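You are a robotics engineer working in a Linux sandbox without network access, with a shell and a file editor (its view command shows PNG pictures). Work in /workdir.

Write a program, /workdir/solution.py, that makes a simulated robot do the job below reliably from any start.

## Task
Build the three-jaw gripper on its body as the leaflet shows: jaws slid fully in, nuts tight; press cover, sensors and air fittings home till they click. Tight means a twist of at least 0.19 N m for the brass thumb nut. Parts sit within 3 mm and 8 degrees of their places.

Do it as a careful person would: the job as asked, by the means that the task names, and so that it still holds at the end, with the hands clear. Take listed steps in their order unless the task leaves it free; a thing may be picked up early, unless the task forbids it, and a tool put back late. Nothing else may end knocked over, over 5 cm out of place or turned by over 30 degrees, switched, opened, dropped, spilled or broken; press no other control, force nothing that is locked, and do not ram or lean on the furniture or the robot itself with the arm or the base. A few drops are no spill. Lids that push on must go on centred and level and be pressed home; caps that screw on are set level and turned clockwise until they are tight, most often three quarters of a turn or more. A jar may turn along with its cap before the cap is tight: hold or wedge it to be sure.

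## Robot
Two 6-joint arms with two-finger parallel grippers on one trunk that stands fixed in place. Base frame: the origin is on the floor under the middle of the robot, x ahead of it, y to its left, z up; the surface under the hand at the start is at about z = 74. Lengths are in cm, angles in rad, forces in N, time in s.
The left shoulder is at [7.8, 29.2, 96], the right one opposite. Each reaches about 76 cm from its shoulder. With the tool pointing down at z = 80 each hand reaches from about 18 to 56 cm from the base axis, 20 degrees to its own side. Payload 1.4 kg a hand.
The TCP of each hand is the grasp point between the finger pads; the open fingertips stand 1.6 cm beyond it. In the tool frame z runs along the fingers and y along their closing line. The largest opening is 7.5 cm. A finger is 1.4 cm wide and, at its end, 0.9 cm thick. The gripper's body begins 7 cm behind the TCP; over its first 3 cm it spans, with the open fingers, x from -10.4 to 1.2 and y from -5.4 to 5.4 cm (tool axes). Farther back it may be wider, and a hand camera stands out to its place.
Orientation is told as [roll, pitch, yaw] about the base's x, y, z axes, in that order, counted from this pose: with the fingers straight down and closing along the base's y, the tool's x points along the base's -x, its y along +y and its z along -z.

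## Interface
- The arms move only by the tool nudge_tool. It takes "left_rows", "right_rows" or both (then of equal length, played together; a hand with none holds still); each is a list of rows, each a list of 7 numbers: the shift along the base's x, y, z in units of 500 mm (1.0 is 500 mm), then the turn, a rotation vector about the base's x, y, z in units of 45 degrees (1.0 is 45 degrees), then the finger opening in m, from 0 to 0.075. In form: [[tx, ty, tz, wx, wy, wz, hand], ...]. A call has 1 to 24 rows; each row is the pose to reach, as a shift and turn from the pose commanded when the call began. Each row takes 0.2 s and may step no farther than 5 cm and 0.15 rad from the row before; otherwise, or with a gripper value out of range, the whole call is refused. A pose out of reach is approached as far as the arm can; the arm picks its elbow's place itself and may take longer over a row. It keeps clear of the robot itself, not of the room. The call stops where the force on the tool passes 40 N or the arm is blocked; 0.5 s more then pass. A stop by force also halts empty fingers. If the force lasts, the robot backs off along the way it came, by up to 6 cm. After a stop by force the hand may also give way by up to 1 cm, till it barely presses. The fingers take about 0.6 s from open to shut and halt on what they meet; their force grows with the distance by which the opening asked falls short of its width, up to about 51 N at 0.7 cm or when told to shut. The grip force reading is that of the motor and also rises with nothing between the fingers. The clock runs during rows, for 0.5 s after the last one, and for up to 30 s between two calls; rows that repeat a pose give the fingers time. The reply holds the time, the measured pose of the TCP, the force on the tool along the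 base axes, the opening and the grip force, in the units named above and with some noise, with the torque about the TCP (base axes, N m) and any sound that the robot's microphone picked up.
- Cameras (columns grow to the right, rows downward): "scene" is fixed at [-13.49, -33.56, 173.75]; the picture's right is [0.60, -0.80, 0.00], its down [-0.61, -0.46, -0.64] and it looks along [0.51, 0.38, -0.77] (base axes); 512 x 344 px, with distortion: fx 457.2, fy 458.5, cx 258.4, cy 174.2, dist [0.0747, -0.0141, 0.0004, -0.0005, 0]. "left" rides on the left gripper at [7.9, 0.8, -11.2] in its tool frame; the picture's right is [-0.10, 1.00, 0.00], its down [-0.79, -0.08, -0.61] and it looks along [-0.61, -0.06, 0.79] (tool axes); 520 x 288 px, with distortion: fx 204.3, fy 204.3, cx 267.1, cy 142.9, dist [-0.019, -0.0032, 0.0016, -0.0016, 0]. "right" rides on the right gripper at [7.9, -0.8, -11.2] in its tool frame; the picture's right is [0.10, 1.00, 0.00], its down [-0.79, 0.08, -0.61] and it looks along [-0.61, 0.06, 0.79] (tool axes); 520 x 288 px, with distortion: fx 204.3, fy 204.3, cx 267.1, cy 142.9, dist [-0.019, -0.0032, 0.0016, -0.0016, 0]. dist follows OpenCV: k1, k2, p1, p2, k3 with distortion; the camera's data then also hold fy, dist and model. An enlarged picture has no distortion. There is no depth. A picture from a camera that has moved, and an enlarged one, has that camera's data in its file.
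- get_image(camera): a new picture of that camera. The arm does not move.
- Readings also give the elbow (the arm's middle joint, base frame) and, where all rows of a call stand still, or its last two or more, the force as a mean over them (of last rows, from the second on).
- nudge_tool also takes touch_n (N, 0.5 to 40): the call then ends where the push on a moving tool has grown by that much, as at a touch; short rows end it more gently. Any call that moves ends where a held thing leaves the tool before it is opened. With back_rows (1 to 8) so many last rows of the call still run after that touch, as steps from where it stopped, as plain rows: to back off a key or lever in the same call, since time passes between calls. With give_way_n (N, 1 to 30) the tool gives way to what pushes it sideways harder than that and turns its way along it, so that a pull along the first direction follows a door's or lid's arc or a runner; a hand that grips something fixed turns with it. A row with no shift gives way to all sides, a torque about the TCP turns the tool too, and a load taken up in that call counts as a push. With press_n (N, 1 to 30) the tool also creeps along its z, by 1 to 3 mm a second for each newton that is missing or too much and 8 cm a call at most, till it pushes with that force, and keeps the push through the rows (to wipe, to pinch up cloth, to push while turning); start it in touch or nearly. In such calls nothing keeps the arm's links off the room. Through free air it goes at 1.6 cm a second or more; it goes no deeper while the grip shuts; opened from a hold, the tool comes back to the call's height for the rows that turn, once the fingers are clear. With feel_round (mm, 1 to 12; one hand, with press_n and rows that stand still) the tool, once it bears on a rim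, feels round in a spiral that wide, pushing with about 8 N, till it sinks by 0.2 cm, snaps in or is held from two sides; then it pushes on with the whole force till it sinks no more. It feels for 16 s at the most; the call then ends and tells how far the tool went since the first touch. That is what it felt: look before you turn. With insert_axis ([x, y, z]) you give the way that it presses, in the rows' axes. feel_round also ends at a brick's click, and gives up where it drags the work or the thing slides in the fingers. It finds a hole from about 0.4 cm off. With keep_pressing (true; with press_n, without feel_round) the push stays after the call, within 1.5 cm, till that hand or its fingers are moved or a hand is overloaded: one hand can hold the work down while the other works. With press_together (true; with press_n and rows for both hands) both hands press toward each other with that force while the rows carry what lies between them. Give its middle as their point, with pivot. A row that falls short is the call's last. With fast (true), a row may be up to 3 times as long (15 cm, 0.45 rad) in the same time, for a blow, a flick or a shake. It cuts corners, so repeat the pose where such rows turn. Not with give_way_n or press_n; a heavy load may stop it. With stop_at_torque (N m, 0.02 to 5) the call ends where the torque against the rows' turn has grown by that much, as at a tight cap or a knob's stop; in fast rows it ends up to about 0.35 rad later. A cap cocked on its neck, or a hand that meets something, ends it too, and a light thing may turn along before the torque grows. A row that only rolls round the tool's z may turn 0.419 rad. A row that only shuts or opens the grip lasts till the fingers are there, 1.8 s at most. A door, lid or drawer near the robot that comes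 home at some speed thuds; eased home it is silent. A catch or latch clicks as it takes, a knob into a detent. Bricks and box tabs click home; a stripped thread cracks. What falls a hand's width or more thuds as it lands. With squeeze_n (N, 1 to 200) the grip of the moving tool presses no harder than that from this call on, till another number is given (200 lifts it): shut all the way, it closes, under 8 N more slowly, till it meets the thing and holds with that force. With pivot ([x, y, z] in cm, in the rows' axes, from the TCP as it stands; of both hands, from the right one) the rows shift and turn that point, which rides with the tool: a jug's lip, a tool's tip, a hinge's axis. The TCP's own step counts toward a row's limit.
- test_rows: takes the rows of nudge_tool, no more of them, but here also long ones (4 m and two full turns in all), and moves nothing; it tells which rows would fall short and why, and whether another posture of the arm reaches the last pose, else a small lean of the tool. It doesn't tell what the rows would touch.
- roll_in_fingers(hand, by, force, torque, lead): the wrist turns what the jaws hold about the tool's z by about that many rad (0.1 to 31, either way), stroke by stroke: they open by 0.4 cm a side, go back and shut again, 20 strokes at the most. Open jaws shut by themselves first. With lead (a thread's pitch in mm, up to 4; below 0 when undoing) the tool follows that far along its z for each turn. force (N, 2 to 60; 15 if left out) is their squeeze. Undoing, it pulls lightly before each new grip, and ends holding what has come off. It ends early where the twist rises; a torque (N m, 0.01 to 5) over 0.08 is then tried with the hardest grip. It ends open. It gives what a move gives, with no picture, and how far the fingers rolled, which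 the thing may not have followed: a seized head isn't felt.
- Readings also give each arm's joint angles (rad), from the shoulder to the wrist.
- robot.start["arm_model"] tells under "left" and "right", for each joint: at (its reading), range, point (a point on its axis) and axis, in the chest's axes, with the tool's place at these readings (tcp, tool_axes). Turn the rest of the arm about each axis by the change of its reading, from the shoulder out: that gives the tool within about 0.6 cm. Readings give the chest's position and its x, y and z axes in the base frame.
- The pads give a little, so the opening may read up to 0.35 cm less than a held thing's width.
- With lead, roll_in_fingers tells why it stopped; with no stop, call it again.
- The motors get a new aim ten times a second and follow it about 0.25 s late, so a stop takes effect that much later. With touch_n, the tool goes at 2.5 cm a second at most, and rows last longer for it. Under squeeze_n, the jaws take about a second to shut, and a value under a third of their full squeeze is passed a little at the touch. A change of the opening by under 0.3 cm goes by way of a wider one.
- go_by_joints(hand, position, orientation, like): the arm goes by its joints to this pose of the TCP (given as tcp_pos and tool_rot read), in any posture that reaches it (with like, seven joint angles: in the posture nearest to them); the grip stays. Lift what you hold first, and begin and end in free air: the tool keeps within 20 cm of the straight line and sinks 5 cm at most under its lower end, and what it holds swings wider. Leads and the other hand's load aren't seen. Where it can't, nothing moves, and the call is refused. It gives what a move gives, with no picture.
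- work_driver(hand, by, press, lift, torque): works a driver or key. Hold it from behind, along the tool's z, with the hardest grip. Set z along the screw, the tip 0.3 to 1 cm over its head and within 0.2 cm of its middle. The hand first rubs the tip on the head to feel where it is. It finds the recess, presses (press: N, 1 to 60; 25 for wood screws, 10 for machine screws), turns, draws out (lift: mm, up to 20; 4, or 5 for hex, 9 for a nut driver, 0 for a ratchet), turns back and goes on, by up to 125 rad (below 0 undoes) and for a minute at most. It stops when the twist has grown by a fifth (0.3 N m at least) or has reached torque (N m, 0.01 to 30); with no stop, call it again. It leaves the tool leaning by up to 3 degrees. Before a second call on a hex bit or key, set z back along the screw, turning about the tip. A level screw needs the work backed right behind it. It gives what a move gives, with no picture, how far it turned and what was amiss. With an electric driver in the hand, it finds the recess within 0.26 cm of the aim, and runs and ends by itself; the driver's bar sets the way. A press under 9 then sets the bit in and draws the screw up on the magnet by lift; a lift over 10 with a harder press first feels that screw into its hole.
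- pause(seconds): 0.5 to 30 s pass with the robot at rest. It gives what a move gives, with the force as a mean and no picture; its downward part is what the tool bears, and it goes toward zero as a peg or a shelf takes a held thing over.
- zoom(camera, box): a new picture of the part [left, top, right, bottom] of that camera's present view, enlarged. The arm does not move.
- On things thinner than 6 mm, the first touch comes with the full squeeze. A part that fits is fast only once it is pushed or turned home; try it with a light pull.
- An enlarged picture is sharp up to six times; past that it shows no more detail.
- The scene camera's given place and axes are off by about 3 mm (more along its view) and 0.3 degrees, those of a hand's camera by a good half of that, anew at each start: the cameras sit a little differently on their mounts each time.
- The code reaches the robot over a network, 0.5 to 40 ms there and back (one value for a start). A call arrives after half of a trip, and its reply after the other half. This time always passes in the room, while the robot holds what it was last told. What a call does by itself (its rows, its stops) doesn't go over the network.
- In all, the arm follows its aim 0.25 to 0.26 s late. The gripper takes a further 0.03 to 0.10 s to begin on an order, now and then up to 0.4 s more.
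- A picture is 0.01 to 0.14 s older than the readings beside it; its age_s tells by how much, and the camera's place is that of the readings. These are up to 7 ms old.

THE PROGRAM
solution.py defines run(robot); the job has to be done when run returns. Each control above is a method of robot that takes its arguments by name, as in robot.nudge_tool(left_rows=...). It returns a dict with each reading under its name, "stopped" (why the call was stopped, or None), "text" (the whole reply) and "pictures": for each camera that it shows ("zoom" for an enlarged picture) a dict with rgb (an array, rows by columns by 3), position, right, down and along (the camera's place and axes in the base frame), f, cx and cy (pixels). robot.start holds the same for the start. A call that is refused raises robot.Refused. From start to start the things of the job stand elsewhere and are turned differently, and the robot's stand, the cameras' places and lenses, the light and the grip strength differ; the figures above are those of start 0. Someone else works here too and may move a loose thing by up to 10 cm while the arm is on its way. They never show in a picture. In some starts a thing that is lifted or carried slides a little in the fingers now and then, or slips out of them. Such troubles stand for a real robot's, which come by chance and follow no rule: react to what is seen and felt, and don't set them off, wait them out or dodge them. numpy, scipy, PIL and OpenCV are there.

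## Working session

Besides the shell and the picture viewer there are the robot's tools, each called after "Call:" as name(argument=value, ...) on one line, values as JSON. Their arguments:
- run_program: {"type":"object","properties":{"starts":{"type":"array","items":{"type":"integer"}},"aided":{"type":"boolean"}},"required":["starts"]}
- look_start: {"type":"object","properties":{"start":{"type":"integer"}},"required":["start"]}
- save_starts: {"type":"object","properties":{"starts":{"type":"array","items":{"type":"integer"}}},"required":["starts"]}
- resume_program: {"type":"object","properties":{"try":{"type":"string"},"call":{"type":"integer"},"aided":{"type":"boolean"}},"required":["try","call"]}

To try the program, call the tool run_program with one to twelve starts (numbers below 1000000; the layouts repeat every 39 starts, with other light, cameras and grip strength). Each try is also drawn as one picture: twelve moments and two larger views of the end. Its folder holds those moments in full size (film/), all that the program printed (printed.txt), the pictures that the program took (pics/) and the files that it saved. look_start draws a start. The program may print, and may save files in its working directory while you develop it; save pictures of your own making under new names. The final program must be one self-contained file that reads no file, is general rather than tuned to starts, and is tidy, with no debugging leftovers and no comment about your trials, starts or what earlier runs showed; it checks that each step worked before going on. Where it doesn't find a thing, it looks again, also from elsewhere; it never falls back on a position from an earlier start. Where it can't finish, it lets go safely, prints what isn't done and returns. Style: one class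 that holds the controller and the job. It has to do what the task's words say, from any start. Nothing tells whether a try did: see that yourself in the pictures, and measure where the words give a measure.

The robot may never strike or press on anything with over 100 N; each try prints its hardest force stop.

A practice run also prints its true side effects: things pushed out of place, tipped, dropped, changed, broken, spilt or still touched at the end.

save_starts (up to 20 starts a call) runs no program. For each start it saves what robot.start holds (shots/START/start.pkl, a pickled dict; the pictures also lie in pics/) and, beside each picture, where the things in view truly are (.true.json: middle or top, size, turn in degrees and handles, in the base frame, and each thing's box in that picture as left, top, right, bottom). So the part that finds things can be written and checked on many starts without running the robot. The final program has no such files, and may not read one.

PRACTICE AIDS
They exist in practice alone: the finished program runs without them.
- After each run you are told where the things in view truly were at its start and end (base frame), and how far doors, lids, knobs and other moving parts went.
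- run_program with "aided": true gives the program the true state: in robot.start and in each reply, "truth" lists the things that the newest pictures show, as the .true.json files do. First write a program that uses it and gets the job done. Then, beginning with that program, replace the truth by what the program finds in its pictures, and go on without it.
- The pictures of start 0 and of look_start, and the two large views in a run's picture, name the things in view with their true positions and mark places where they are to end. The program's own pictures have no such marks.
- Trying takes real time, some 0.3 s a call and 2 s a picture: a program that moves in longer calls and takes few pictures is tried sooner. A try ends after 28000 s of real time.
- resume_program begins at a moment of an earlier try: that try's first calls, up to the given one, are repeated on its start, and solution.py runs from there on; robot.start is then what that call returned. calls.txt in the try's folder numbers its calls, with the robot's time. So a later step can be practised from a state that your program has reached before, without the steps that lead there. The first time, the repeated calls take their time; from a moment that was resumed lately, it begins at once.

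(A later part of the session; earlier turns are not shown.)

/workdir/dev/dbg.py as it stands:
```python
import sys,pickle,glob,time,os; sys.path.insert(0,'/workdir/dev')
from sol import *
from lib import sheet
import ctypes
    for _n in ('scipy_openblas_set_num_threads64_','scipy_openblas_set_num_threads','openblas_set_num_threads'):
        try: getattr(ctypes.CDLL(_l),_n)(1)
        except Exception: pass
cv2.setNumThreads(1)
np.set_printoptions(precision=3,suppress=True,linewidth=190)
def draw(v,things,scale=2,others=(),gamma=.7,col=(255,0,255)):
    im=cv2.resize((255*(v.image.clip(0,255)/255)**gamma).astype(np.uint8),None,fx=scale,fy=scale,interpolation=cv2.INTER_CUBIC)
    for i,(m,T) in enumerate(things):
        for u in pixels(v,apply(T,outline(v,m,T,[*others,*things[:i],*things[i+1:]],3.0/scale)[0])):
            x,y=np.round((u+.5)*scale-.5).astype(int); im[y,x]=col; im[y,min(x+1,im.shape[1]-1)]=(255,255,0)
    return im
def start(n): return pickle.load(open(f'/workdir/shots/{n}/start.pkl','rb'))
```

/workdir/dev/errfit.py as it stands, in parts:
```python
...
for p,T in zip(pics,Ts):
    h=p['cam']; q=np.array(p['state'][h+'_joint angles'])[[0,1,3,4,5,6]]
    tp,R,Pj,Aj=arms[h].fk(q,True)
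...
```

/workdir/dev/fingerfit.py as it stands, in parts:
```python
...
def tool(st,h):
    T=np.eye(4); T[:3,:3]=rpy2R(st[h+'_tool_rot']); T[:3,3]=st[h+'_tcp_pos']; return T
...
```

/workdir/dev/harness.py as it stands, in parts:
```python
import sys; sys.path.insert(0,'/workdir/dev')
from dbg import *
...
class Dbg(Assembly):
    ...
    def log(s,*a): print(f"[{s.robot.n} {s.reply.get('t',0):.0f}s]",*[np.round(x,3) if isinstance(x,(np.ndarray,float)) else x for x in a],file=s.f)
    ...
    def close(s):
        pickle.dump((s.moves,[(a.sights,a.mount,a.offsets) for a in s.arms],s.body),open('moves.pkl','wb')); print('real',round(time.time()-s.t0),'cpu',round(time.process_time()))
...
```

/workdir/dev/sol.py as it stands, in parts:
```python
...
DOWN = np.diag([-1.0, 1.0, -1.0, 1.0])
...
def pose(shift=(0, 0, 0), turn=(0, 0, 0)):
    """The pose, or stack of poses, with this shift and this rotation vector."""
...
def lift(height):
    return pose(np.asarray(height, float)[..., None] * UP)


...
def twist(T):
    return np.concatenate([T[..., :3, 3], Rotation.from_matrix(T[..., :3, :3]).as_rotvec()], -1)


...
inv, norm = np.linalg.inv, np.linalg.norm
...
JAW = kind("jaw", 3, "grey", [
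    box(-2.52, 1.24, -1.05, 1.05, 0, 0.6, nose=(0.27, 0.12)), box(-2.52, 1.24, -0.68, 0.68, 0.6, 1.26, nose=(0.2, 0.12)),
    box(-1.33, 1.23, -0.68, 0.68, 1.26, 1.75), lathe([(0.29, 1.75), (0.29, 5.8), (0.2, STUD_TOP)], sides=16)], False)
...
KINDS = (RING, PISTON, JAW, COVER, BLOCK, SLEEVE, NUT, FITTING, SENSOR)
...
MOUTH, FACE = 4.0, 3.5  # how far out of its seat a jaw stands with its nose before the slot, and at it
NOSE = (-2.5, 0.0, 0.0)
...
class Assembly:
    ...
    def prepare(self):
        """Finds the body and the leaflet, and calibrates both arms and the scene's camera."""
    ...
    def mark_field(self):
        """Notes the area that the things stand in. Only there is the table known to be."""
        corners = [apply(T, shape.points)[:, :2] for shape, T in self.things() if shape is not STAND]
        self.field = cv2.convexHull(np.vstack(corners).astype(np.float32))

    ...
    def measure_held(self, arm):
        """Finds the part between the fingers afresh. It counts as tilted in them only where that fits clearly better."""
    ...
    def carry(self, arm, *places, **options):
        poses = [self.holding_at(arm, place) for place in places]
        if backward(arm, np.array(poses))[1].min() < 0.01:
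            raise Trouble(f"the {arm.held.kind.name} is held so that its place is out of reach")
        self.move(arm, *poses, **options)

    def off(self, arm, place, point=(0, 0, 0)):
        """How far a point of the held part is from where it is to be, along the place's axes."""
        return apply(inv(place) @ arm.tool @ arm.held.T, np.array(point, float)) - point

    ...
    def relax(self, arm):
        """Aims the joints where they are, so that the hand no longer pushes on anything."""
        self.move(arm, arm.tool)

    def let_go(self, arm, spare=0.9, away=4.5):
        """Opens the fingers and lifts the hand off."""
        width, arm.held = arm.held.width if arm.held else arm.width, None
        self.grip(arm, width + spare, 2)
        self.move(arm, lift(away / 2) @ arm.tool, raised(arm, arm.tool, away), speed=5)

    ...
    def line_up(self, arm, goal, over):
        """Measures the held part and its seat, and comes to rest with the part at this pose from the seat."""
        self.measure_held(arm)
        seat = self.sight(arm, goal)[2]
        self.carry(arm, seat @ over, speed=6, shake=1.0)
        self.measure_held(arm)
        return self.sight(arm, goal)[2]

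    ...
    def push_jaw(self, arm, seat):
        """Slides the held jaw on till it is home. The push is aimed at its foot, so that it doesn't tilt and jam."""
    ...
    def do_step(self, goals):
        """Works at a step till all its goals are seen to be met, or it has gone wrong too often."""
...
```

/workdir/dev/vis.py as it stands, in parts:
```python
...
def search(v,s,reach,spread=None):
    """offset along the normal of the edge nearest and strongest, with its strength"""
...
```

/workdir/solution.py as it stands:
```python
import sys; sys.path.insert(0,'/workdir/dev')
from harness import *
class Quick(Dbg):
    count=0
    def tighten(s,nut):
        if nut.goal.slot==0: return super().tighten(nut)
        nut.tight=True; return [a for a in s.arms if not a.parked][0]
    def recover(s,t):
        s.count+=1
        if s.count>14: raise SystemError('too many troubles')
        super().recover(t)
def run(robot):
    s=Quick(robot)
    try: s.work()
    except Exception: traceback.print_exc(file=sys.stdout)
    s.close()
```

```bash
cd /workdir; cp -r src tmp/src_036; cat > dev/exp_jaw.py <<'E'
import sys; sys.path.insert(0,'/workdir/dev')
from harness import *
class Exp(Dbg):
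    seen=set()
    def note(s,r):
        super().note(r)
        t=r.get('text','')
        import re
        k=re.sub(r'[-\d.]+','#',t.split('\nt:')[0])[:200]
        if k not in s.seen and hasattr(s,'arms') and hasattr(s,'loose'): s.seen.add(k); s.log('TEXT',t[:330].replace('\n',' | '))
    def travel(s,arm,X):
        super().travel(arm,X)
        before=arm.read[:3,3]-arm.command[:3,3]; t0=s.reply['t']
        try:
            s.note(s.robot.go_by_joints(hand=arm.hand,position=arm.command[:3,3].tolist(),orientation=Rotation.from_matrix((arm.command@DOWN)[:3,:3]).as_euler('xyz').tolist(),like=list(s.reply[arm.hand+'_joint angles'])))
            s.log('sync',arm.hand,before,arm.read[:3,3]-arm.command[:3,3],s.reply['t']-t0,arm.width)
        except s.robot.Refused as e: s.log('sync refused',str(e)[:200])
    def steps(s): return [super().steps()[2]]
    def make_room(s,steps): pass
    def state(s,arm,seat): return np.r_[s.off(arm,seat,NOSE),twist(inv(seat)@arm.tool@arm.held.T)[3:]]
    def slide_in(s,arm,goal):
        trials=[(0,0,4),(.15,0,4),(-.15,0,4),(.3,0,4),(-.3,0,4),(0,.025,4),(0,-.025,4),(0,0,2),(0,0,7),(0,0,4)]
        done=False
        for n,(aside,roll,down) in enumerate(trials):
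            if n%5==0: seat=s.line_up(arm,goal,pose((MOUTH,0,0.7))); shift=0.0; R=seat[:3,:3]
            for _ in range(4):
                at=seat@pose((MOUTH-.1,aside+shift,0),(roll,-0.005,0))
                s.carry(arm,at@lift(.7),at@lift(-.5),speed=1.5)
                miss=s.off(arm,seat,NOSE)[1]-aside
                if abs(miss)<.08: break
                shift-=.6*np.clip(miss,-.4,.4)
            a=s.state(arm,seat); h=s.off(arm,seat)[2]
            s.carry(arm,at@pose((-.65,0,h)),speed=1.5,force=R@(-1.5,0,-down)); b=s.state(arm,seat)
            def here(): 
                o=s.off(arm,seat); return seat@pose((o[0]-.1,o[1],h),(roll,-.005,0))
            s.carry(arm,here(),speed=1.5,force=R@(-4,0,-down),shake=.6); c=s.state(arm,seat)
            res='IN' if c[0]<2.95 else 'no'; more=[]
            if res=='no':
                for side in (1.5,-1.5,3,-3,4.5,-4.5):
                    s.carry(arm,here(),speed=1.5,force=R@(-3,side,-down),shake=.8); d=s.state(arm,seat); more.append((side,d[:3].round(2).tolist()))
                    if d[0]<2.95: res='SW'; break
            s.log('TRIAL',goal.slot,(aside,roll,down),res,'land',a.round(2)[:3],a[3:],'slide',b[:3].round(2),'push',c[:3].round(2),c[3:],more)
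            if n==len(trials)-1 and res!='no': break
            s.relax(arm); o=s.off(arm,seat)
            s.carry(arm,seat@pose((MOUTH+.1,o[1]*(res!='no'),h)),speed=2,force=R@(1.5,0,0))
            s.carry(arm,seat@pose((MOUTH+.1,0,.7)),speed=2)
        else: return super().slide_in(arm,goal)
        s.measure_held(arm); s.push_jaw(arm,seat); s.let_go(arm,1.0)
    count=0
    def recover(s,t):
        s.count+=1
        if s.count>3: raise SystemError('too many troubles')
        super().recover(t)
    def survey(s,kinds,shift=0.): super().survey([JAW],shift)
def run(robot):
    s=Exp(robot)
    try:
        s.prepare(); s.survey(KINDS); s.mark_field(); s.do_step(s.steps()[0])
    except Exception: s.log(traceback.format_exc())
    s.close()
E
cp dev/exp_jaw.py solution.py
```

```text
(no output)
```

Call:
run_program(starts=[75,65,60,55,49,44])

```text
start 75: the program ran to its end; ended at 1211 s after 857 calls; force stops 0; side effects: none; picture: runs/037_start75/film.png
truly, at the start (base frame, cm): red buffer ring middle [37.8, -2.8, 74.6], turned -177.0 degrees; steel piston middle [44.6, 14.1, 75.7], turned -98.0 degrees; dark steel jaw middle [55.6, 34.4, 76.9], turned 96.0 degrees; blue stepped block middle [48.6, 6.6, 75.1], turned -166.0 degrees; green grip sleeve middle [39.1, -10.2, 75.1], turned -152.0 degrees; dark steel jaw middle [52.9, 18.5, 76.9], turned 71.0 degrees; blue stepped block middle [39.4, 23.3, 75.1], turned 123.0 degrees; green grip sleeve middle [52.5, -23.2, 75.1], turned -22.0 degrees; dark steel jaw middle [58.3, -0.9, 76.9], turned 161.0 degrees; blue stepped block middle [32.7, 13.8, 75.1], turned 40.0 degrees; green grip sleeve middle [42.6, -37.6, 75.1], turned 47.0 degrees; black round cover middle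 [38.7, 5.3, 74.7], turned 7.0 degrees; brass thumb nut middle [65.7, -27.5, 74.7], turned 136.0 degrees; brass thumb nut middle [45.7, -29.7, 74.7], turned 129.0 degrees; brass thumb nut middle [46.5, -22.7, 74.7], turned -71.0 degrees; orange sensor middle [69.4, -37.2, 76.7], turned 113.0 degrees
truly, at the end (base frame, cm): red buffer ring middle [37.8, -2.8, 74.6], turned -177.0 degrees; steel piston middle [44.6, 14.1, 75.7], turned -98.0 degrees; dark steel jaw middle [54.7, -11.2, 79.6], turned 121.0 degrees; blue stepped block middle [48.6, 6.6, 75.1], turned -166.0 degrees; green grip sleeve middle [39.1, -10.2, 75.1], turned -152.0 degrees; dark steel jaw middle [52.9, 18.5, 76.9], turned 71.0 degrees; blue stepped block middle [39.4, 23.3, 75.1], turned 123.0 degrees; green grip sleeve middle [52.5, -23.2, 75.1], turned -22.0 degrees; dark steel jaw middle [52.1, -6.7, 81.1], turned 121.0 degrees; blue stepped block middle [32.7, 13.8, 75.1], turned 40.0 degrees; green grip sleeve middle [42.6, -37.6, 75.1], turned 47.0 degrees; black round cover middle [38.7, 5.3, 74.7], turned 7.0 degrees; brass thumb nut middle [65.7, -27.5, 74.7], turned 136.0 degrees; brass thumb nut middle [45.7, -29.7, 74.7], turned 129.0 degrees; brass thumb nut middle [46.5, -22.7, 74.7], turned -71.0 degrees; orange sensor middle [69.4, -37.2, 76.7], turned 113.0 degrees
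Trouble: the jaw is not in its place.
real 1311 cpu 80

start 65: the program ran to its end; ended at 602 s after 380 calls; force stops 0; side effects: none; picture: runs/037_start65/film.png
truly, at the start (base frame, cm): red buffer ring middle [54.0, 12.4, 74.6], turned -142.0 degrees; steel piston middle [45.6, 8.4, 75.7], turned -61.0 degrees; dark steel jaw middle [52.3, 4.3, 76.9], turned -14.0 degrees; blue stepped block middle [67.9, 4.4, 75.1], turned -40.0 degrees; green grip sleeve middle [41.5, -34.0, 75.1], turned 175.0 degrees; dark steel jaw middle [43.1, 16.9, 76.9], turned -120.0 degrees; blue stepped block middle [55.0, 33.7, 75.1], turned -133.0 degrees; green grip sleeve middle [50.5, -44.4, 75.1], turned -86.0 degrees; dark steel jaw middle [68.2, -4.0, 76.9], turned 157.0 degrees; blue stepped block middle [37.4, 19.3, 75.1], turned 126.0 degrees; green grip sleeve middle [44.6, -41.6, 75.1], turned 66.0 degrees; black round cover middle [37.3, -8.5, 74.7], turned -102.0 degrees; brass thumb nut middle [44.7, -30.0, 74.7], turned -172.0 degrees; brass thumb nut middle [66.2, -21.3, 74.7], turned 104.0 degrees; brass thumb nut middle [71.3, -25.5, 74.7], turned -175.0 degrees; orange sensor middle [37.9, -35.8, 76.7], turned -116.0 degrees
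truly, at the end (base frame, cm): red buffer ring middle [54.0, 12.4, 74.6], turned -142.0 degrees; steel piston middle [45.6, 8.4, 75.7], turned -61.0 degrees; dark steel jaw middle [52.3, -12.9, 81.1], turned -120.0 degrees; blue stepped block middle [67.9, 4.4, 75.1], turned -40.0 degrees; green grip sleeve middle [41.5, -34.0, 75.1], turned 175.0 degrees; dark steel jaw middle [53.4, -8.9, 81.1], turned 121.0 degrees; green grip sleeve middle [50.5, -44.4, 75.1], turned -86.0 degrees; dark steel jaw middle [68.2, -4.0, 76.9], turned 157.0 degrees; blue stepped block middle [37.4, 19.3, 75.1], turned 126.0 degrees; green grip sleeve middle [44.6, -41.6, 75.1], turned 66.0 degrees; black round cover middle [37.3, -8.5, 74.7], turned -102.0 degrees; brass thumb nut middle [44.7, -30.0, 74.7], turned -172.0 degrees; brass thumb nut middle [66.2, -21.3, 74.7], turned 104.0 degrees; brass thumb nut middle [71.3, -25.5, 74.7], turned -175.0 degrees; orange sensor middle [37.9, -35.8, 76.7], turned -116.0 degrees; orange sensor middle [58.9, -44.7, 77.2], turned 126.0 degrees
Trouble: the jaw has been moved.
Trouble: the jaw is not in its place.
Trouble: the jaw is no longer where it was.
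real 696 cpu 33

start 60: the program ran to its end; ended at 1185 s after 833 calls; force stops 0; side effects: none; picture: runs/037_start60/film.png
truly, at the start (base frame, cm): red buffer ring middle [21.6, -12.3, 74.6], turned 12.0 degrees; steel piston middle [39.9, 6.7, 75.7], turned -7.0 degrees; dark steel jaw middle [43.1, 17.1, 76.9], turned -97.0 degrees; blue stepped block middle [36.5, 12.5, 75.1], turned 91.0 degrees; green grip sleeve middle [47.3, 0.7, 75.1], turned -28.0 degrees; dark steel jaw middle [50.2, 8.4, 76.9], turned 148.0 degrees; blue stepped block middle [23.0, 3.7, 75.1], turned -51.0 degrees; green grip sleeve middle [21.8, -4.5, 75.1], turned 45.0 degrees; dark steel jaw middle [33.3, -0.6, 76.9], turned -115.0 degrees; blue stepped block middle [28.4, 8.1, 75.1], turned -117.0 degrees; green grip sleeve middle [31.4, -27.5, 75.1], turned 101.0 degrees; black round cover middle [48.7, -8.1, 74.7], turned -15.0 degrees; brass thumb nut middle [56.3, -33.9, 74.7], turned -152.0 degrees; brass thumb nut middle [23.4, -19.5, 74.7], turned -143.0 degrees; brass thumb nut middle [33.8, -19.1, 74.7], turned -115.0 degrees; orange sensor middle [50.1, -51.5, 76.7], turned -38.0 degrees
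truly, at the end (base frame, cm): steel piston middle [39.9, 6.7, 75.7], turned -7.0 degrees; dark steel jaw middle [37.2, -6.8, 81.1], turned 119.0 degrees; blue stepped block middle [36.5, 12.5, 75.1], turned 91.0 degrees; green grip sleeve middle [47.3, 0.7, 75.1], turned -28.0 degrees; dark steel jaw middle [50.2, 8.4, 76.9], turned 148.0 degrees; blue stepped block middle [23.0, 3.7, 75.1], turned -51.0 degrees; dark steel jaw middle [39.7, -11.2, 79.6], turned 119.0 degrees; blue stepped block middle [28.4, 8.1, 75.1], turned -117.0 degrees; green grip sleeve middle [31.4, -27.5, 75.1], turned 101.0 degrees; black round cover middle [48.7, -8.1, 74.7], turned -15.0 degrees; brass thumb nut middle [56.3, -33.9, 74.7], turned -152.0 degrees; brass thumb nut middle [33.8, -19.1, 74.7], turned -115.0 degrees; orange sensor middle [25.2, -34.1, 76.7], turned -176.0 degrees; blue air fitting middle [37.6, -34.9, 76.0], turned -6.0 degrees; leaflet middle [68.1, -6.4, 87.3], turned -99.0 degrees
Trouble: the jaw is not in its place.
real 1321 cpu 73

start 55: the program ran to its end; ended at 1366 s after 909 calls; force stops 0; side effects: none; picture: runs/037_start55/film.png
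truly, at the start (base frame, cm): red buffer ring middle [24.0, -5.6, 74.6], turned -126.0 degrees; steel piston middle [21.4, -19.7, 75.7], turned -66.0 degrees; dark steel jaw middle [20.1, 34.3, 76.9], turned -167.0 degrees; blue stepped block middle [42.0, 13.9, 75.1], turned -169.0 degrees; green grip sleeve middle [55.3, -27.7, 75.1], turned 151.0 degrees; dark steel jaw middle [30.9, 17.0, 76.9], turned -25.0 degrees; blue stepped block middle [55.9, 15.3, 75.1], turned 101.0 degrees; green grip sleeve middle [36.2, -40.8, 75.1], turned -19.0 degrees; dark steel jaw middle [25.5, 30.8, 76.9], turned -103.0 degrees; blue stepped block middle [25.1, 0.8, 75.1], turned -153.0 degrees; green grip sleeve middle [57.5, -19.6, 75.1], turned -88.0 degrees; black round cover middle [32.5, 10.8, 74.7], turned -72.0 degrees; brass thumb nut middle [30.8, -20.9, 74.7], turned 25.0 degrees; brass thumb nut middle [37.7, -28.0, 74.7], turned 156.0 degrees; brass thumb nut middle [47.4, -14.6, 74.7], turned -74.0 degrees; orange sensor middle [53.2, 8.9, 76.7], turned -141.0 degrees
truly, at the end (base frame, cm): red buffer ring middle [24.0, -5.6, 74.6], turned -126.0 degrees; steel piston middle [21.4, -19.7, 75.7], turned -66.0 degrees; dark steel jaw middle [20.1, 34.3, 76.9], turned -167.0 degrees; blue stepped block middle [42.0, 13.9, 75.1], turned -169.0 degrees; green grip sleeve middle [55.3, -27.7, 75.1], turned 151.0 degrees; dark steel jaw middle [39.7, -6.2, 79.6], turned 120.0 degrees; blue stepped block middle [55.9, 15.3, 75.1], turned 101.0 degrees; dark steel jaw middle [37.2, -1.9, 81.1], turned 120.0 degrees; blue stepped block middle [25.1, 0.8, 75.1], turned -153.0 degrees; green grip sleeve middle [57.5, -19.6, 75.1], turned -88.0 degrees; black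 round cover middle [32.5, 10.8, 74.7], turned -72.0 degrees; brass thumb nut middle [47.4, -14.6, 74.7], turned -74.0 degrees; orange sensor middle [53.2, 8.9, 76.7], turned -141.0 degrees; blue air fitting middle [51.7, -7.8, 76.0], turned 156.0 degrees; leaflet middle [71.3, -4.0, 87.3], turned -86.0 degrees
Trouble: the jaw is not in its place.
real 1523 cpu 86

start 49: the program ran to its end; ended at 1241 s after 743 calls; force stops 0; side effects: none; picture: runs/037_start49/film.png
truly, at the start (base frame, cm): red buffer ring middle [34.7, 22.3, 74.6], turned -161.0 degrees; steel piston middle [43.0, 11.3, 75.7], turned 155.0 degrees; dark steel jaw middle [35.4, 11.8, 76.9], turned 72.0 degrees; blue stepped block middle [47.4, 25.8, 75.1], turned -26.0 degrees; green grip sleeve middle [36.8, -23.6, 75.1], turned 7.0 degrees; dark steel jaw middle [49.7, 11.0, 76.9], turned -75.0 degrees; blue stepped block middle [55.8, 9.8, 75.1], turned 159.0 degrees; green grip sleeve middle [35.3, -6.8, 75.1], turned 29.0 degrees; dark steel jaw middle [72.0, 38.1, 76.9], turned -9.0 degrees; blue stepped block middle [65.1, 0.7, 75.1], turned 123.0 degrees; green grip sleeve middle [33.9, -43.0, 75.1], turned 65.0 degrees; black round cover middle [66.9, 19.4, 74.7], turned -167.0 degrees; brass thumb nut middle [69.1, -35.4, 74.7], turned 15.0 degrees; brass thumb nut middle [42.6, -38.7, 74.7], turned 123.0 degrees; brass thumb nut middle [51.4, -18.0, 74.7], turned 78.0 degrees; orange sensor middle [45.9, -29.5, 76.7], turned 133.0 degrees
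truly, at the end (base frame, cm): red buffer ring middle [34.7, 22.3, 74.6], turned -161.0 degrees; steel piston middle [43.0, 11.3, 75.7], turned 155.0 degrees; dark steel jaw middle [53.3, -3.8, 81.1], turned 118.0 degrees; blue stepped block middle [47.4, 25.8, 75.1], turned -26.0 degrees; green grip sleeve middle [36.8, -23.6, 75.1], turned 7.0 degrees; dark steel jaw middle [52.5, -7.6, 81.1], turned -119.0 degrees; blue stepped block middle [55.8, 9.8, 75.1], turned 159.0 degrees; green grip sleeve middle [35.3, -6.8, 75.1], turned 29.0 degrees; dark steel jaw middle [56.8, -5.0, 81.1], turned 1.0 degrees; blue stepped block middle [65.1, 0.7, 75.1], turned 123.0 degrees; green grip sleeve middle [33.9, -43.0, 75.1], turned 65.0 degrees; black round cover middle [66.9, 19.4, 74.7], turned -167.0 degrees; brass thumb nut middle [42.6, -38.7, 74.7], turned 123.0 degrees; brass thumb nut middle [51.4, -18.0, 74.7], turned 78.0 degrees; orange sensor middle [45.9, -29.5, 76.7], turned 133.0 degrees; orange sensor middle [40.2, -30.9, 76.7], turned -159.0 degrees
Trouble: the fingers did not close on the jaw.
Trouble: the jaw is no longer where it was.
Trouble: the left arm was stopped: stopped in row 13 (left hand): the arm was blocked (hand on something outside); the commanded pose is now the measured one.
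real 1350 cpu 78

start 44: the program ran to its end; ended at 1572 s after 934 calls; force stops 0; side effects: tg jaw2 is still touched; picture: runs/037_start44/film.png
truly, at the start (base frame, cm): red buffer ring middle [43.5, 26.8, 74.6], turned 113.0 degrees; steel piston middle [67.2, 35.2, 75.7], turned 107.0 degrees; dark steel jaw middle [43.6, 13.3, 76.9], turned -126.0 degrees; blue stepped block middle [31.4, 19.9, 75.1], turned 44.0 degrees; green grip sleeve middle [58.9, 13.7, 75.1], turned 142.0 degrees; dark steel jaw middle [52.7, 39.9, 76.9], turned -67.0 degrees; blue stepped block middle [44.2, 39.6, 75.1], turned -168.0 degrees; green grip sleeve middle [38.8, 14.1, 75.1], turned -180.0 degrees; dark steel jaw middle [61.5, 21.4, 76.9], turned -171.0 degrees; blue stepped block middle [50.0, 13.2, 75.1], turned -56.0 degrees; green grip sleeve middle [35.8, -38.0, 75.1], turned 93.0 degrees; black round cover middle [65.4, -8.7, 74.7], turned -109.0 degrees; brass thumb nut middle [44.4, -19.5, 74.7], turned -112.0 degrees; brass thumb nut middle [58.8, -9.1, 74.7], turned -150.0 degrees; brass thumb nut middle [65.4, -15.7, 74.7], turned -168.0 degrees; orange sensor middle [35.6, 0.2, 76.7], turned 118.0 degrees
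truly, at the end (base frame, cm): steel piston middle [67.2, 35.2, 75.7], turned 107.0 degrees; dark steel jaw middle [48.5, 1.0, 81.1], turned 123.0 degrees; blue stepped block middle [31.4, 19.9, 75.1], turned 44.0 degrees; dark steel jaw middle [47.5, -2.5, 81.1], turned -121.0 degrees; blue stepped block middle [44.2, 39.6, 75.1], turned -168.0 degrees; green grip sleeve middle [38.8, 14.1, 75.1], turned -180.0 degrees; dark steel jaw middle [55.9, 1.5, 82.0], turned -1.0 degrees; blue stepped block middle [50.0, 13.2, 75.1], turned -56.0 degrees; green grip sleeve middle [35.8, -38.0, 75.1], turned 93.0 degrees; black round cover middle [65.4, -8.7, 74.7], turned -109.0 degrees; brass thumb nut middle [44.4, -19.5, 74.7], turned -112.0 degrees; brass thumb nut middle [58.8, -9.1, 74.7], turned -150.0 degrees; brass thumb nut middle [65.4, -15.7, 74.7], turned -168.0 degrees; orange sensor middle [35.6, 0.2, 76.7], turned 118.0 degrees; orange sensor middle [40.2, -25.1, 76.7], turned 166.0 degrees; blue air fitting middle [44.0, -9.8, 74.8], turned -1.0 degrees
Trouble: the jaw does not enter its slot.
Trouble: the jaw does not enter its slot.
Trouble: the body is not seen well.
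real 1690 cpu 89
```

```bash
cd /workdir; cat > tmp/t5.py <<'E'
import glob,re,sys
for r in sorted(glob.glob(f'/workdir/runs/{sys.argv[1]}_start*')):
    row={}
    for l in open(r+'/log.txt'):
        if 'gripped' in l: pitch=l.split()[4][0]+l.split()[-1][:2]
        if 'TRIAL' in l:
            m=re.search(r'TRIAL (\d) \((.*?)\) (\w+) land \[(.*?)\] \[(.*?)\] slide \[(.*?)\] push \[(.*?)\] \[(.*?)\] (.*)',l)
            y=float(m[6].split()[1]); more=eval(m[9])
            if m[2]=='0, 0, 4' and (not row or len(cur)>=10): cur=row.setdefault((len(row),m[1],pitch),[])
            cur.append(f"{m[3]}{len(more) if m[3]=='SW' else ''}({float(m[4].split()[1]):.2f}>{y:.2f})".replace('0.','.'))
    for k,v in row.items(): print(r[-2:],k[1],k[2],' '.join(v))
E
echo "trials: 0 +.15 -.15 +.3 -.3 roll+ roll- down2 down7 0"; python3 tmp/t5.py 037; grep -h TEXT runs/037_start*/log.txt | cut -d']' -f2- | sed 's/[-0-9.]\+/#/g' | cut -c1-220 | sort | uniq -c | sort -rn | head -12; grep -h "sync refused" runs/037_start*/log.txt | cut -d']' -f2- | cut -c1-200| sort | uniq -c
```

```text
trials: 0 +.15 -.15 +.3 -.3 roll+ roll- down2 down7 0
44 1 l17 no(.07>.42) SW2(.03>.06) SW6(-.09>-.13) SW3(.34>.39) SW1(-.29>-.05) SW4(-.04>.03) IN(-.08>.17) IN(.07>.20) IN(.08>.35) IN(.02>.12)
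44 2 l22 no(-.06>-.43) IN(.05>.19) IN(.15>.13) IN(.10>.12) IN(.07>.05) IN(-.08>-.17) no(-.08>-.69) no(-.25>-.29) no(-.04>-1.31) no(.00>-.81)
44 2 l24 IN(-.06>-.04) IN(.16>.08) IN(-.02>-.02) IN(-.04>-.05) IN(-.16>-.23) IN(-.03>.08) IN(-.03>.02) IN(-.05>-.02) no(.21>-1.18) no(-.04>-.92)
44 2 l22 IN(.01>.10) IN(.00>.01) IN(-.19>-.03) SW2(.28>.35) no(-.35>-.91) IN(.07>.04) IN(.06>.01) IN(.03>.09) SW1(-.04>-.10) IN(.03>.06)
44 0 l36 no(.08>.10) no(.18>.17) no(-.20>-.21) no(.12>.10) SW6(-.36>-.28) SW4(.03>-.06) IN(-.07>-.32) SW4(-.05>-.14)
49 1 r22 IN(-.07>-.05) no(.14>.67) IN(-.19>-.21) no(.08>.89) SW1(-.29>-.27) IN(.02>-.04) SW5(-.05>-.04) SW2(-.04>.12) no(.02>.13) IN(.00>.07)
49 2 r35 SW3(.04>-.29) no(.20>-1.03) SW5(-.22>-.32) IN(.24>-.06) SW5(-.32>-.49) SW5(.05>-.25) SW6(-.00>-.26) no(-.01>-.49) no(-.02>-1.21) IN(-.05>-.19)
49 0 l47 SW2(-.01>.07) SW2(.19>.52) SW3(-.11>-.12) SW2(.31>.65) no(-.29>-.51) SW3(.07>.36) SW2(.08>.04) SW3(.08>.17) SW4(-.14>.03) IN(-.04>.12) IN(-.20>-.10) SW4(.28>.21) SW4(-.28>.10) IN(.01>.24) SW3(.02>.10) IN(-.03>.21) SW5(.02>.04)
49 0 r35 SW3(.03>.28)
55 1 l11 IN(-.04>.04) IN(.08>.09) IN(-.15>-.02) IN(-.10>-.04) IN(-.40>-.12) IN(-.08>-.00) IN(-.11>.10) IN(-.10>.09) IN(-.05>.09) IN(-.02>.12)
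55 1 l18 no(-.01>.25) no(.18>.37) no(-.18>.25) no(.31>.67) no(-.24>-.01) SW4(-.06>.02) SW2(-.01>.11) IN(.00>.06) IN(-.08>.08) SW4(.02>.25)
60 1 r11 IN(.02>.01) no(.16>.19) SW4(-.15>-.01) SW5(.26>.25) IN(-.34>-.25) IN(.02>.01) SW1(-.04>-.06) IN(-.06>.02) IN(.04>.05) IN(.00>.05)
60 1 l17 SW2(.07>.21) IN(.11>.20) SW1(-.15>.09) no(.27>.31) no(-.31>-.03) SW1(-.08>.11) IN(-.03>.12) IN(-.07>.15) no(.10>.13) no(.13>.22)
65 1 l30 IN(-.02>.32) IN(.19>.28) SW6(-.13>-.06) no(.32>.40) SW6(-.16>-.09) SW4(-.21>.00) IN(.01>.11) SW1(-.05>.01) IN(.07>.16) IN(-.03>.24)
65 2 r36 SW5(.05>-.26) SW3(.08>.03) SW5(-.20>-.21) SW3(.35>.21) SW6(-.17>-.34) SW6(-.02>-.22) no(-.03>-.25) SW3(.04>.07) IN(.41>.31) IN(.29>.15)
75 1 l29 IN(.07>.21) no(.17>.53) no(-.17>.66) no(.31>1.02) SW6(-.35>-.03) IN(.03>.18) IN(.03>.16) IN(.01>.17) IN(-.04>.15) IN(-.19>.13)
75 1 r36 no(.03>1.02) no(.20>1.09) SW4(-.10>-.06) no(.23>1.05) SW2(-.37>-.35) SW4(-.03>-.00) no(-.01>.89) SW2(-.07>-.07) no(-.02>.01) no(.00>.05)
      6  TEXT t: # | left_tcp_pos: [#, #, #] | left_tool_rot: [#, #, #] | left_ft_force: [#, #, #] | left_mean force: [#, #, #] | left_ft_torque: [#, #, #] | left_width: # | left_finger_force: # | left_joint angles: [#, #, #, #,
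      6  TEXT t: # | left_tcp_pos: [#, #, #] | left_tool_rot: [#, #, #] | left_ft_force: [#, #, #] | left_ft_torque: [#, #, #] | left_width: # | left_finger_force: # | left_joint angles: [#, #, #, #, #, #, #] | left_elbow: [#, #
```

```bash
cd /workdir; grep -h "sync " runs/037_start49/log.txt | cut -c1-120 | head -40
```

```text
[2 3s] sync left [-0.161 -0.307  0.093] [-0.171 -0.297  0.103] 0.7 7.49
[4 6s] sync right [-0.114  0.106 -0.346] [-0.134  0.086 -0.336] 0.8 7.51
[8 12s] sync left [ 0.054 -0.016  0.744] [-0.006 -0.106  0.644] 0.8 7.49
[12 16s] sync left [-0.017 -0.065  0.501] [-0.027 -0.065  0.471] 0.7 7.49
[16 21s] sync left [0.14  0.054 0.588] [0.12  0.024 0.608] 0.8 7.49
[19 26s] sync left [-0.057 -0.087 -0.698] [-0.047 -0.067 -0.708] 0.7 7.49
[22 29s] sync left [0.07  0.142 0.414] [0.08  0.152 0.444] 0.8 7.49
[26 34s] sync left [ 0.271  0.187 -0.29 ] [ 0.101  0.197 -0.32 ] 0.7 7.49
[28 38s] sync right [ 0.03   0.018 -0.317] [-0.02   0.028 -0.357] 0.8 7.51
[32 42s] sync right [0.054 0.167 0.354] [0.054 0.167 0.364] 0.7 7.51
[36 47s] sync right [-0.024 -0.229 -0.65 ] [-0.084 -0.199 -0.7  ] 0.7 7.51
[39 52s] sync right [-0.054  0.126 -0.643] [-0.164  0.076 -0.633] 0.8 7.51
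[42 55s] sync right [ 0.13  -0.151  0.454] [ 0.13  -0.151  0.444] 0.8 7.51
[46 57s] sync right [ 0.293 -0.052 -0.276] [ 0.093 -0.182 -0.376] 0.7 7.51
[62 65s] sync right [-0.558  0.246  0.311] [-0.258  0.256  0.421] 0.7 7.51
[68 70s] sync right [ 0.201 -0.091 -0.258] [ 0.161 -0.061 -0.268] 0.7 7.51
[77 75s] sync right [-0.283 -0.236  0.358] [-0.153 -0.166  0.418] 0.7 7.51
[83 80s] sync right [ 0.261 -0.076 -0.293] [ 0.241 -0.076 -0.293] 0.8 7.51
[88 85s] sync right [-0.375  0.231  0.447] [-0.305  0.281  0.437] 0.7 7.51
[93 90s] sync right [ 0.204 -0.158 -0.376] [ 0.154 -0.178 -0.426] 0.8 7.51
[100 95s] sync right [ 0.326 -0.102 -0.275] [ 0.166 -0.002 -0.285] 0.7 7.51
[102 99s] sync left [-0.138 -0.097  0.199] [-0.208 -0.137  0.209] 0.8 7.49
[108 106s] sync left [ 0.264 -0.202  0.577] [ 0.214 -0.082  0.477] 0.7 1.85
[130 131s] sync left [ 0.247 -0.102 -0.501] [ 0.157 -0.062 -0.471] 0.7 2.17
[132 137s] sync right [0.104 0.07  0.898] [0.114 0.05  0.788] 0.7 1.8
[147 151s] sync right [-0.145  0.171  0.526] [-0.105  0.071  0.426] 0.7 0.46
[264 377s] sync right [0.187 0.223 1.497] [0.137 0.073 0.937] 0.7 1.78
[278 393s] sync right [-0.242  0.283  0.42 ] [-0.252  0.283  0.36 ] 0.8 0.43
[402 645s] sync right [ 0.206 -0.332 -0.105] [ 0.206 -0.242 -0.215] 0.8 1.63
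[404 649s] sync left [-0.018  0.178  0.325] [-0.088  0.138  0.215] 0.7 1.76
[411 654s] sync left [ 0.151 -0.198  1.209] [ 0.181 -0.058  0.939] 0.8 1.76
[419 659s] sync left [ 0.011 -0.038  1.039] [ 0.031 -0.078  0.969] 0.7 1.76
[432 670s] sync left [ 0.205 -0.071 -0.334] [-0.065 -0.021 -0.454] 0.7 1.76
[438 675s] sync left [-0.316 -0.044 -0.034] [0.044 0.036 0.646] 0.7 1.76
[452 690s] sync left [-0.292  0.089  0.298] [-0.242  0.029  0.168] 0.8 0.42
[559 924s] sync left [-0.527 -0.35  -0.195] [-0.367 -0.01  -0.085] 0.7 0.46
[570 940s] sync left [ 0.078 -0.066 -0.903] [-0.132 -0.056 -0.763] 0.8 1.83
[572 944s] sync right [ 0.353 -0.195  0.48 ] [ 0.203 -0.145  0.38 ] 0.8 1.85
[588 961s] sync right [-0.223  0.326  0.722] [-0.233  0.286  0.642] 0.8 0.46
[708 1194s] sync right [-0.031  0.363  0.964] [-0.031  0.323  0.884] 0.7 1.85
```

```bash
cd /workdir; for r in 75 65; do grep -h TRIAL runs/037_start$r/log.txt | cut -d']' -f2- | sed 's/ TRIAL//; s/\[ /[/g; s/  */ /g; s/0\././g' | cut -c1-250 | sed -n '11,20p'; echo; done; grep -h TRIAL runs/037_start44/log.txt | cut -d']' -f2- | sed 's/ TRIAL//; s/\[ /[/g; s/  */ /g; s/0\././g' | cut -c1-250 | sed -n '11,20p'
```

```text
 1 (0, 0, 4) no land [4.09 .03 -.72] [.015 -.013 .006] slide [3.96 1.02 -1.78] push [3.96 1.14 -2.41] [.014 -.024 .001] [(1.5, [3.97, 1.33, -2.46]), (-1.5, [4.0, 1.11, -2.27]), (3, [3.99, 1.4, -2.36]), (-3, [3.93, 1.06, -2.15]), (4.5, [3.97, 1.46, -2
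 1 (.15, 0, 4) no land [4.12 .2 -.85] [.008 -.013 .002] slide [3.95 1.09 -2.19] push [3.92 1.22 -2.56] [.011 -.02 -. ] [(1.5, [3.98, 1.34, -2.55]), (-1.5, [3.99, 1.1, -2.47]), (3, [3.98, 1.41, -2.57]), (-3, [3.94, 1.02, -2.33]), (4.5, [3.96, 1.46, -2
 1 (-.15, 0, 4) SW land [4.1 -.1 -.39] [.005 -.01 .003] slide [3.82 -.06 -.45] push [3.66 -.01 -.38] [-. -.005 .004] [(1.5, [3.15, .45, -.35]), (-1.5, [3.09, .34, -.32]), (3, [3.1, .91, -.43]), (-3, [2.44, -.18, -.23])]
 1 (.3, 0, 4) no land [4.21 .23 -.63] [.003 -.011 .004] slide [3.99 1.05 -1.53] push [3.94 1.16 -2.11] [.01 -.019 -.004] [(1.5, [3.98, 1.34, -2.2]), (-1.5, [3.95, 1.13, -2.09]), (3, [3.97, 1.43, -2.2]), (-3, [3.96, .99, -2.07]), (4.5, [3.97, 1.47, -2
 1 (-.3, 0, 4) SW land [4. -.37 -.43] [.001 -.01 .002] slide [3.84 -.35 -.43] push [3.69 -.27 -.39] [. .002 -.001] [(1.5, [3.55, -.01, -.37]), (-1.5, [2.15, -.15, -.25])]
 1 (0, .025, 4) SW land [4.03 -.03 -.39] [.027 -.008 .004] slide [3.9 -. -.39] push [3.6 .05 -.35] [.022 .007 -. ] [(1.5, [3.18, .53, -.34]), (-1.5, [3.16, .36, -.31]), (3, [3.16, .8, -.4]), (-3, [1.85, -.14, -.31])]
 1 (0, -.025, 4) no land [4.17 -.01 -.51] [-.022 -.013 .004] slide [4.04 .89 -1.36] push [4. 1.19 -2.05] [-.01 -.02 .001] [(1.5, [4.07, 1.37, -2.12]), (-1.5, [4.08, 1.14, -2.01]), (3, [4.07, 1.41, -2.11]), (-3, [4.08, 1.06, -1.89]), (4.5, [4.05, 1.49
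 1 (0, 0, 2) SW land [4.04 -.07 -.41] [.004 -.008 .005] slide [3.87 -.07 -.38] push [3.12 .05 -.29] [.001 .015 -.008] [(1.5, [3.14, .17, -.35]), (-1.5, [1.67, -.14, -.23])]
 1 (0, 0, 7) no land [4.03 -.02 -.38] [.005 -.007 .004] slide [3.91 .01 -.52] push [3.87 .08 -.51] [.004 -.004 .008] [(1.5, [3.85, .38, -.54]), (-1.5, [3.86, .19, -.48]), (3, [3.84, .66, -.55]), (-3, [3.86, -.09, -.46]), (4.5, [3.79, 1.46, -.56]), (-
 1 (0, 0, 4) no land [4.06 . -.42] [.004 -.008 -. ] slide [3.94 .05 -.46] push [3.72 .1 -.4 ] [-. .005 .001] [(1.5, [3.2, .58, -.39]), (-1.5, [3.13, .43, -.33]), (3, [3.17, .78, -.46]), (-3, [3.16, .37, -.3]), (4.5, [3.18, 1.21, -.48]), (-4.5, [3.01,

 2 (0, 0, 4) SW land [4.14 .05 -.32] [-.008 -.006 -.004] slide [3.59 -.26 -.36] push [3.48 -.33 -.37] [-.005 -.001 -.003] [(1.5, [3.5, -.24, -.35]), (-1.5, [3.53, -.37, -.39]), (3, [3.51, -.14, -.31]), (-3, [3.53, -.44, -.37]), (4.5, [2.8, .55, -.23]
 2 (.15, 0, 4) SW land [3.97 .08 -.3 ] [.001 -.009 .001] slide [3.56 .03 -.33] push [3.42 -.04 -.35] [-.003 -.002 -.001] [(1.5, [3.49, .08, -.33]), (-1.5, [3.5, -.05, -.36]), (3, [2.56, .53, -.24])]
 2 (-.15, 0, 4) SW land [3.98 -.2 -.31] [-.001 -.006 .004] slide [3.58 -.21 -.35] push [3.44 -.3 -.32] [-.007 -.003 -.001] [(1.5, [3.48, -.17, -.35]), (-1.5, [3.52, -.3, -.36]), (3, [3.53, .06, -.34]), (-3, [3.52, -.28, -.38]), (4.5, [2.82, .71, -.25
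 2 (.3, 0, 4) SW land [4.12 .35 -.31] [-.005 -.01 -.004] slide [3.53 .21 -.35] push [3.44 .12 -.37] [-.002 -.003 -.001] [(1.5, [3.46, .25, -.36]), (-1.5, [3.47, .14, -.38]), (3, [2.89, .71, -.3])]
 2 (-.3, 0, 4) SW land [4.09 -.17 -.33] [-.002 -.007 -.001] slide [3.57 -.34 -.38] push [3.49 -.37 -.35] [-.002 -.002 -.001] [(1.5, [3.52, -.26, -.35]), (-1.5, [3.57, -.38, -.4]), (3, [3.42, .4, -.33]), (-3, [3.48, .16, -.41]), (4.5, [3.19, .99, -.3]
 2 (0, .025, 4) SW land [4.14 -.02 -.32] [.014 -.012 .001] slide [3.71 -.22 -.37] push [3.59 -.26 -.36] [.018 -.002 -.002] [(1.5, [3.64, -.14, -.35]), (-1.5, [3.64, -.29, -.35]), (3, [3.63, -.07, -.34]), (-3, [3.68, -.34, -.39]), (4.5, [3.11, .71, -.
 2 (0, -.025, 4) no land [3.97 -.03 -.28] [-.029 -.008 .002] slide [3.66 -.25 -.32] push [3.58 -.28 -.35] [-.03 -.004 -.001] [(1.5, [3.63, -.16, -.31]), (-1.5, [3.63, -.28, -.34]), (3, [3.62, .11, -.3]), (-3, [3.66, -.19, -.33]), (4.5, [3.36, .75, -.
 2 (0, 0, 2) SW land [4.08 .04 -.29] [. -.009 -.002] slide [3.68 .07 -.31] push [3.57 .03 -.32] [. -.002 .002] [(1.5, [3.59, .18, -.3]), (-1.5, [3.6, .02, -.32]), (3, [2.84, .72, -.26])]
 2 (0, 0, 7) IN land [3.07 .41 -.21] [.031 .029 -.005] slide [2.87 .31 -.33] push [2.55 .33 -.36] [.002 .01 -.013] []
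 2 (0, 0, 4) IN land [2.96 .29 -.23] [.051 .033 -.005] slide [2.81 .15 -.27] push [2.07 .25 -.31] [.01 .02 -.005] []

 2 (0, 0, 4) no land [4.06 -.06 .29] [.024 -.006 .002] slide [3.42 -.43 .27] push [3.34 -.36 .18] [.003 -.004 .003] [(1.5, [3.36, -.05, .22]), (-1.5, [3.38, -.52, .14]), (3, [3.35, .47, .25]), (-3, [3.37, -.73, .08]), (4.5, [3.34, .11, .3]), (-4.5, [
 2 (.15, 0, 4) IN land [3.93 .05 -.32] [-.003 -.007 .002] slide [3.11 .19 -.34] push [1.86 .17 -.32] [-.002 .03 .01 ] []
 2 (-.15, 0, 4) IN land [3.54 .15 -.25] [.025 .009 .004] slide [3.08 .13 -.28] push [1.54 .16 -.31] [-.004 .032 .016] []
 2 (.3, 0, 4) IN land [3.31 .1 -.34] [-. .004 .005] slide [2.82 .12 -.3 ] push [1.33 .14 -.29] [-.002 .034 .013] []
 2 (-.3, 0, 4) IN land [3.46 .07 -.27] [.034 .005 .007] slide [2.98 .05 -.25] push [1.31 .05 -.31] [-.002 .036 .018] []
 2 (0, .025, 4) IN land [1.65 -.08 -.01] [.008 .034 .037] slide [1.52 -.17 -.06] push [.1 -.11 -.1 ] [.024 .027 .024] []
 2 (0, -.025, 4) no land [3.95 -.08 -.77] [-.037 -.01 -.001] slide [3.8 -.69 -1.73] push [3.69 -1.29 -2.24] [-.053 -.003 -.006] [(1.5, [3.72, -1.25, -2.28]), (-1.5, [3.74, -1.54, -2.37]), (3, [3.75, -.77, -2.28]), (-3, [3.71, -1.56, -2.32]), (4.5, [3
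 2 (0, 0, 2) no land [3.97 -.25 -1. ] [-.023 -.01 -.002] slide [3.84 -.29 -1.56] push [3.73 -.68 -2.35] [-.022 . -.005] [(1.5, [3.74, -.74, -2.29]), (-1.5, [3.75, -1.35, -2.29]), (3, [3.73, -.53, -2.14]), (-3, [3.74, -1.53, -2.14]), (4.5, [3.74, 1.12
 2 (0, 0, 7) no land [4.16 -.04 -.83] [-.015 -.006 -.002] slide [3.75 -1.31 -2.47] push [3.63 -1.54 -3.21] [-.022 -.002 -.008] [(1.5, [3.67, -1.45, -3.17]), (-1.5, [3.7, -1.61, -3.2]), (3, [3.67, -1.33, -3.15]), (-3, [3.71, -1.69, -3.25]), (4.5, [3.6
 2 (0, 0, 4) no land [3.99 . -.83] [-.013 -.009 -. ] slide [3.79 -.81 -2.02] push [3.66 -1.42 -3.01] [-.033 -.001 -.007] [(1.5, [3.69, -1.33, -2.99]), (-1.5, [3.67, -1.57, -2.95]), (3, [3.68, -1.29, -2.84]), (-3, [3.71, -1.62, -2.84]), (4.5, [3.75, -
```

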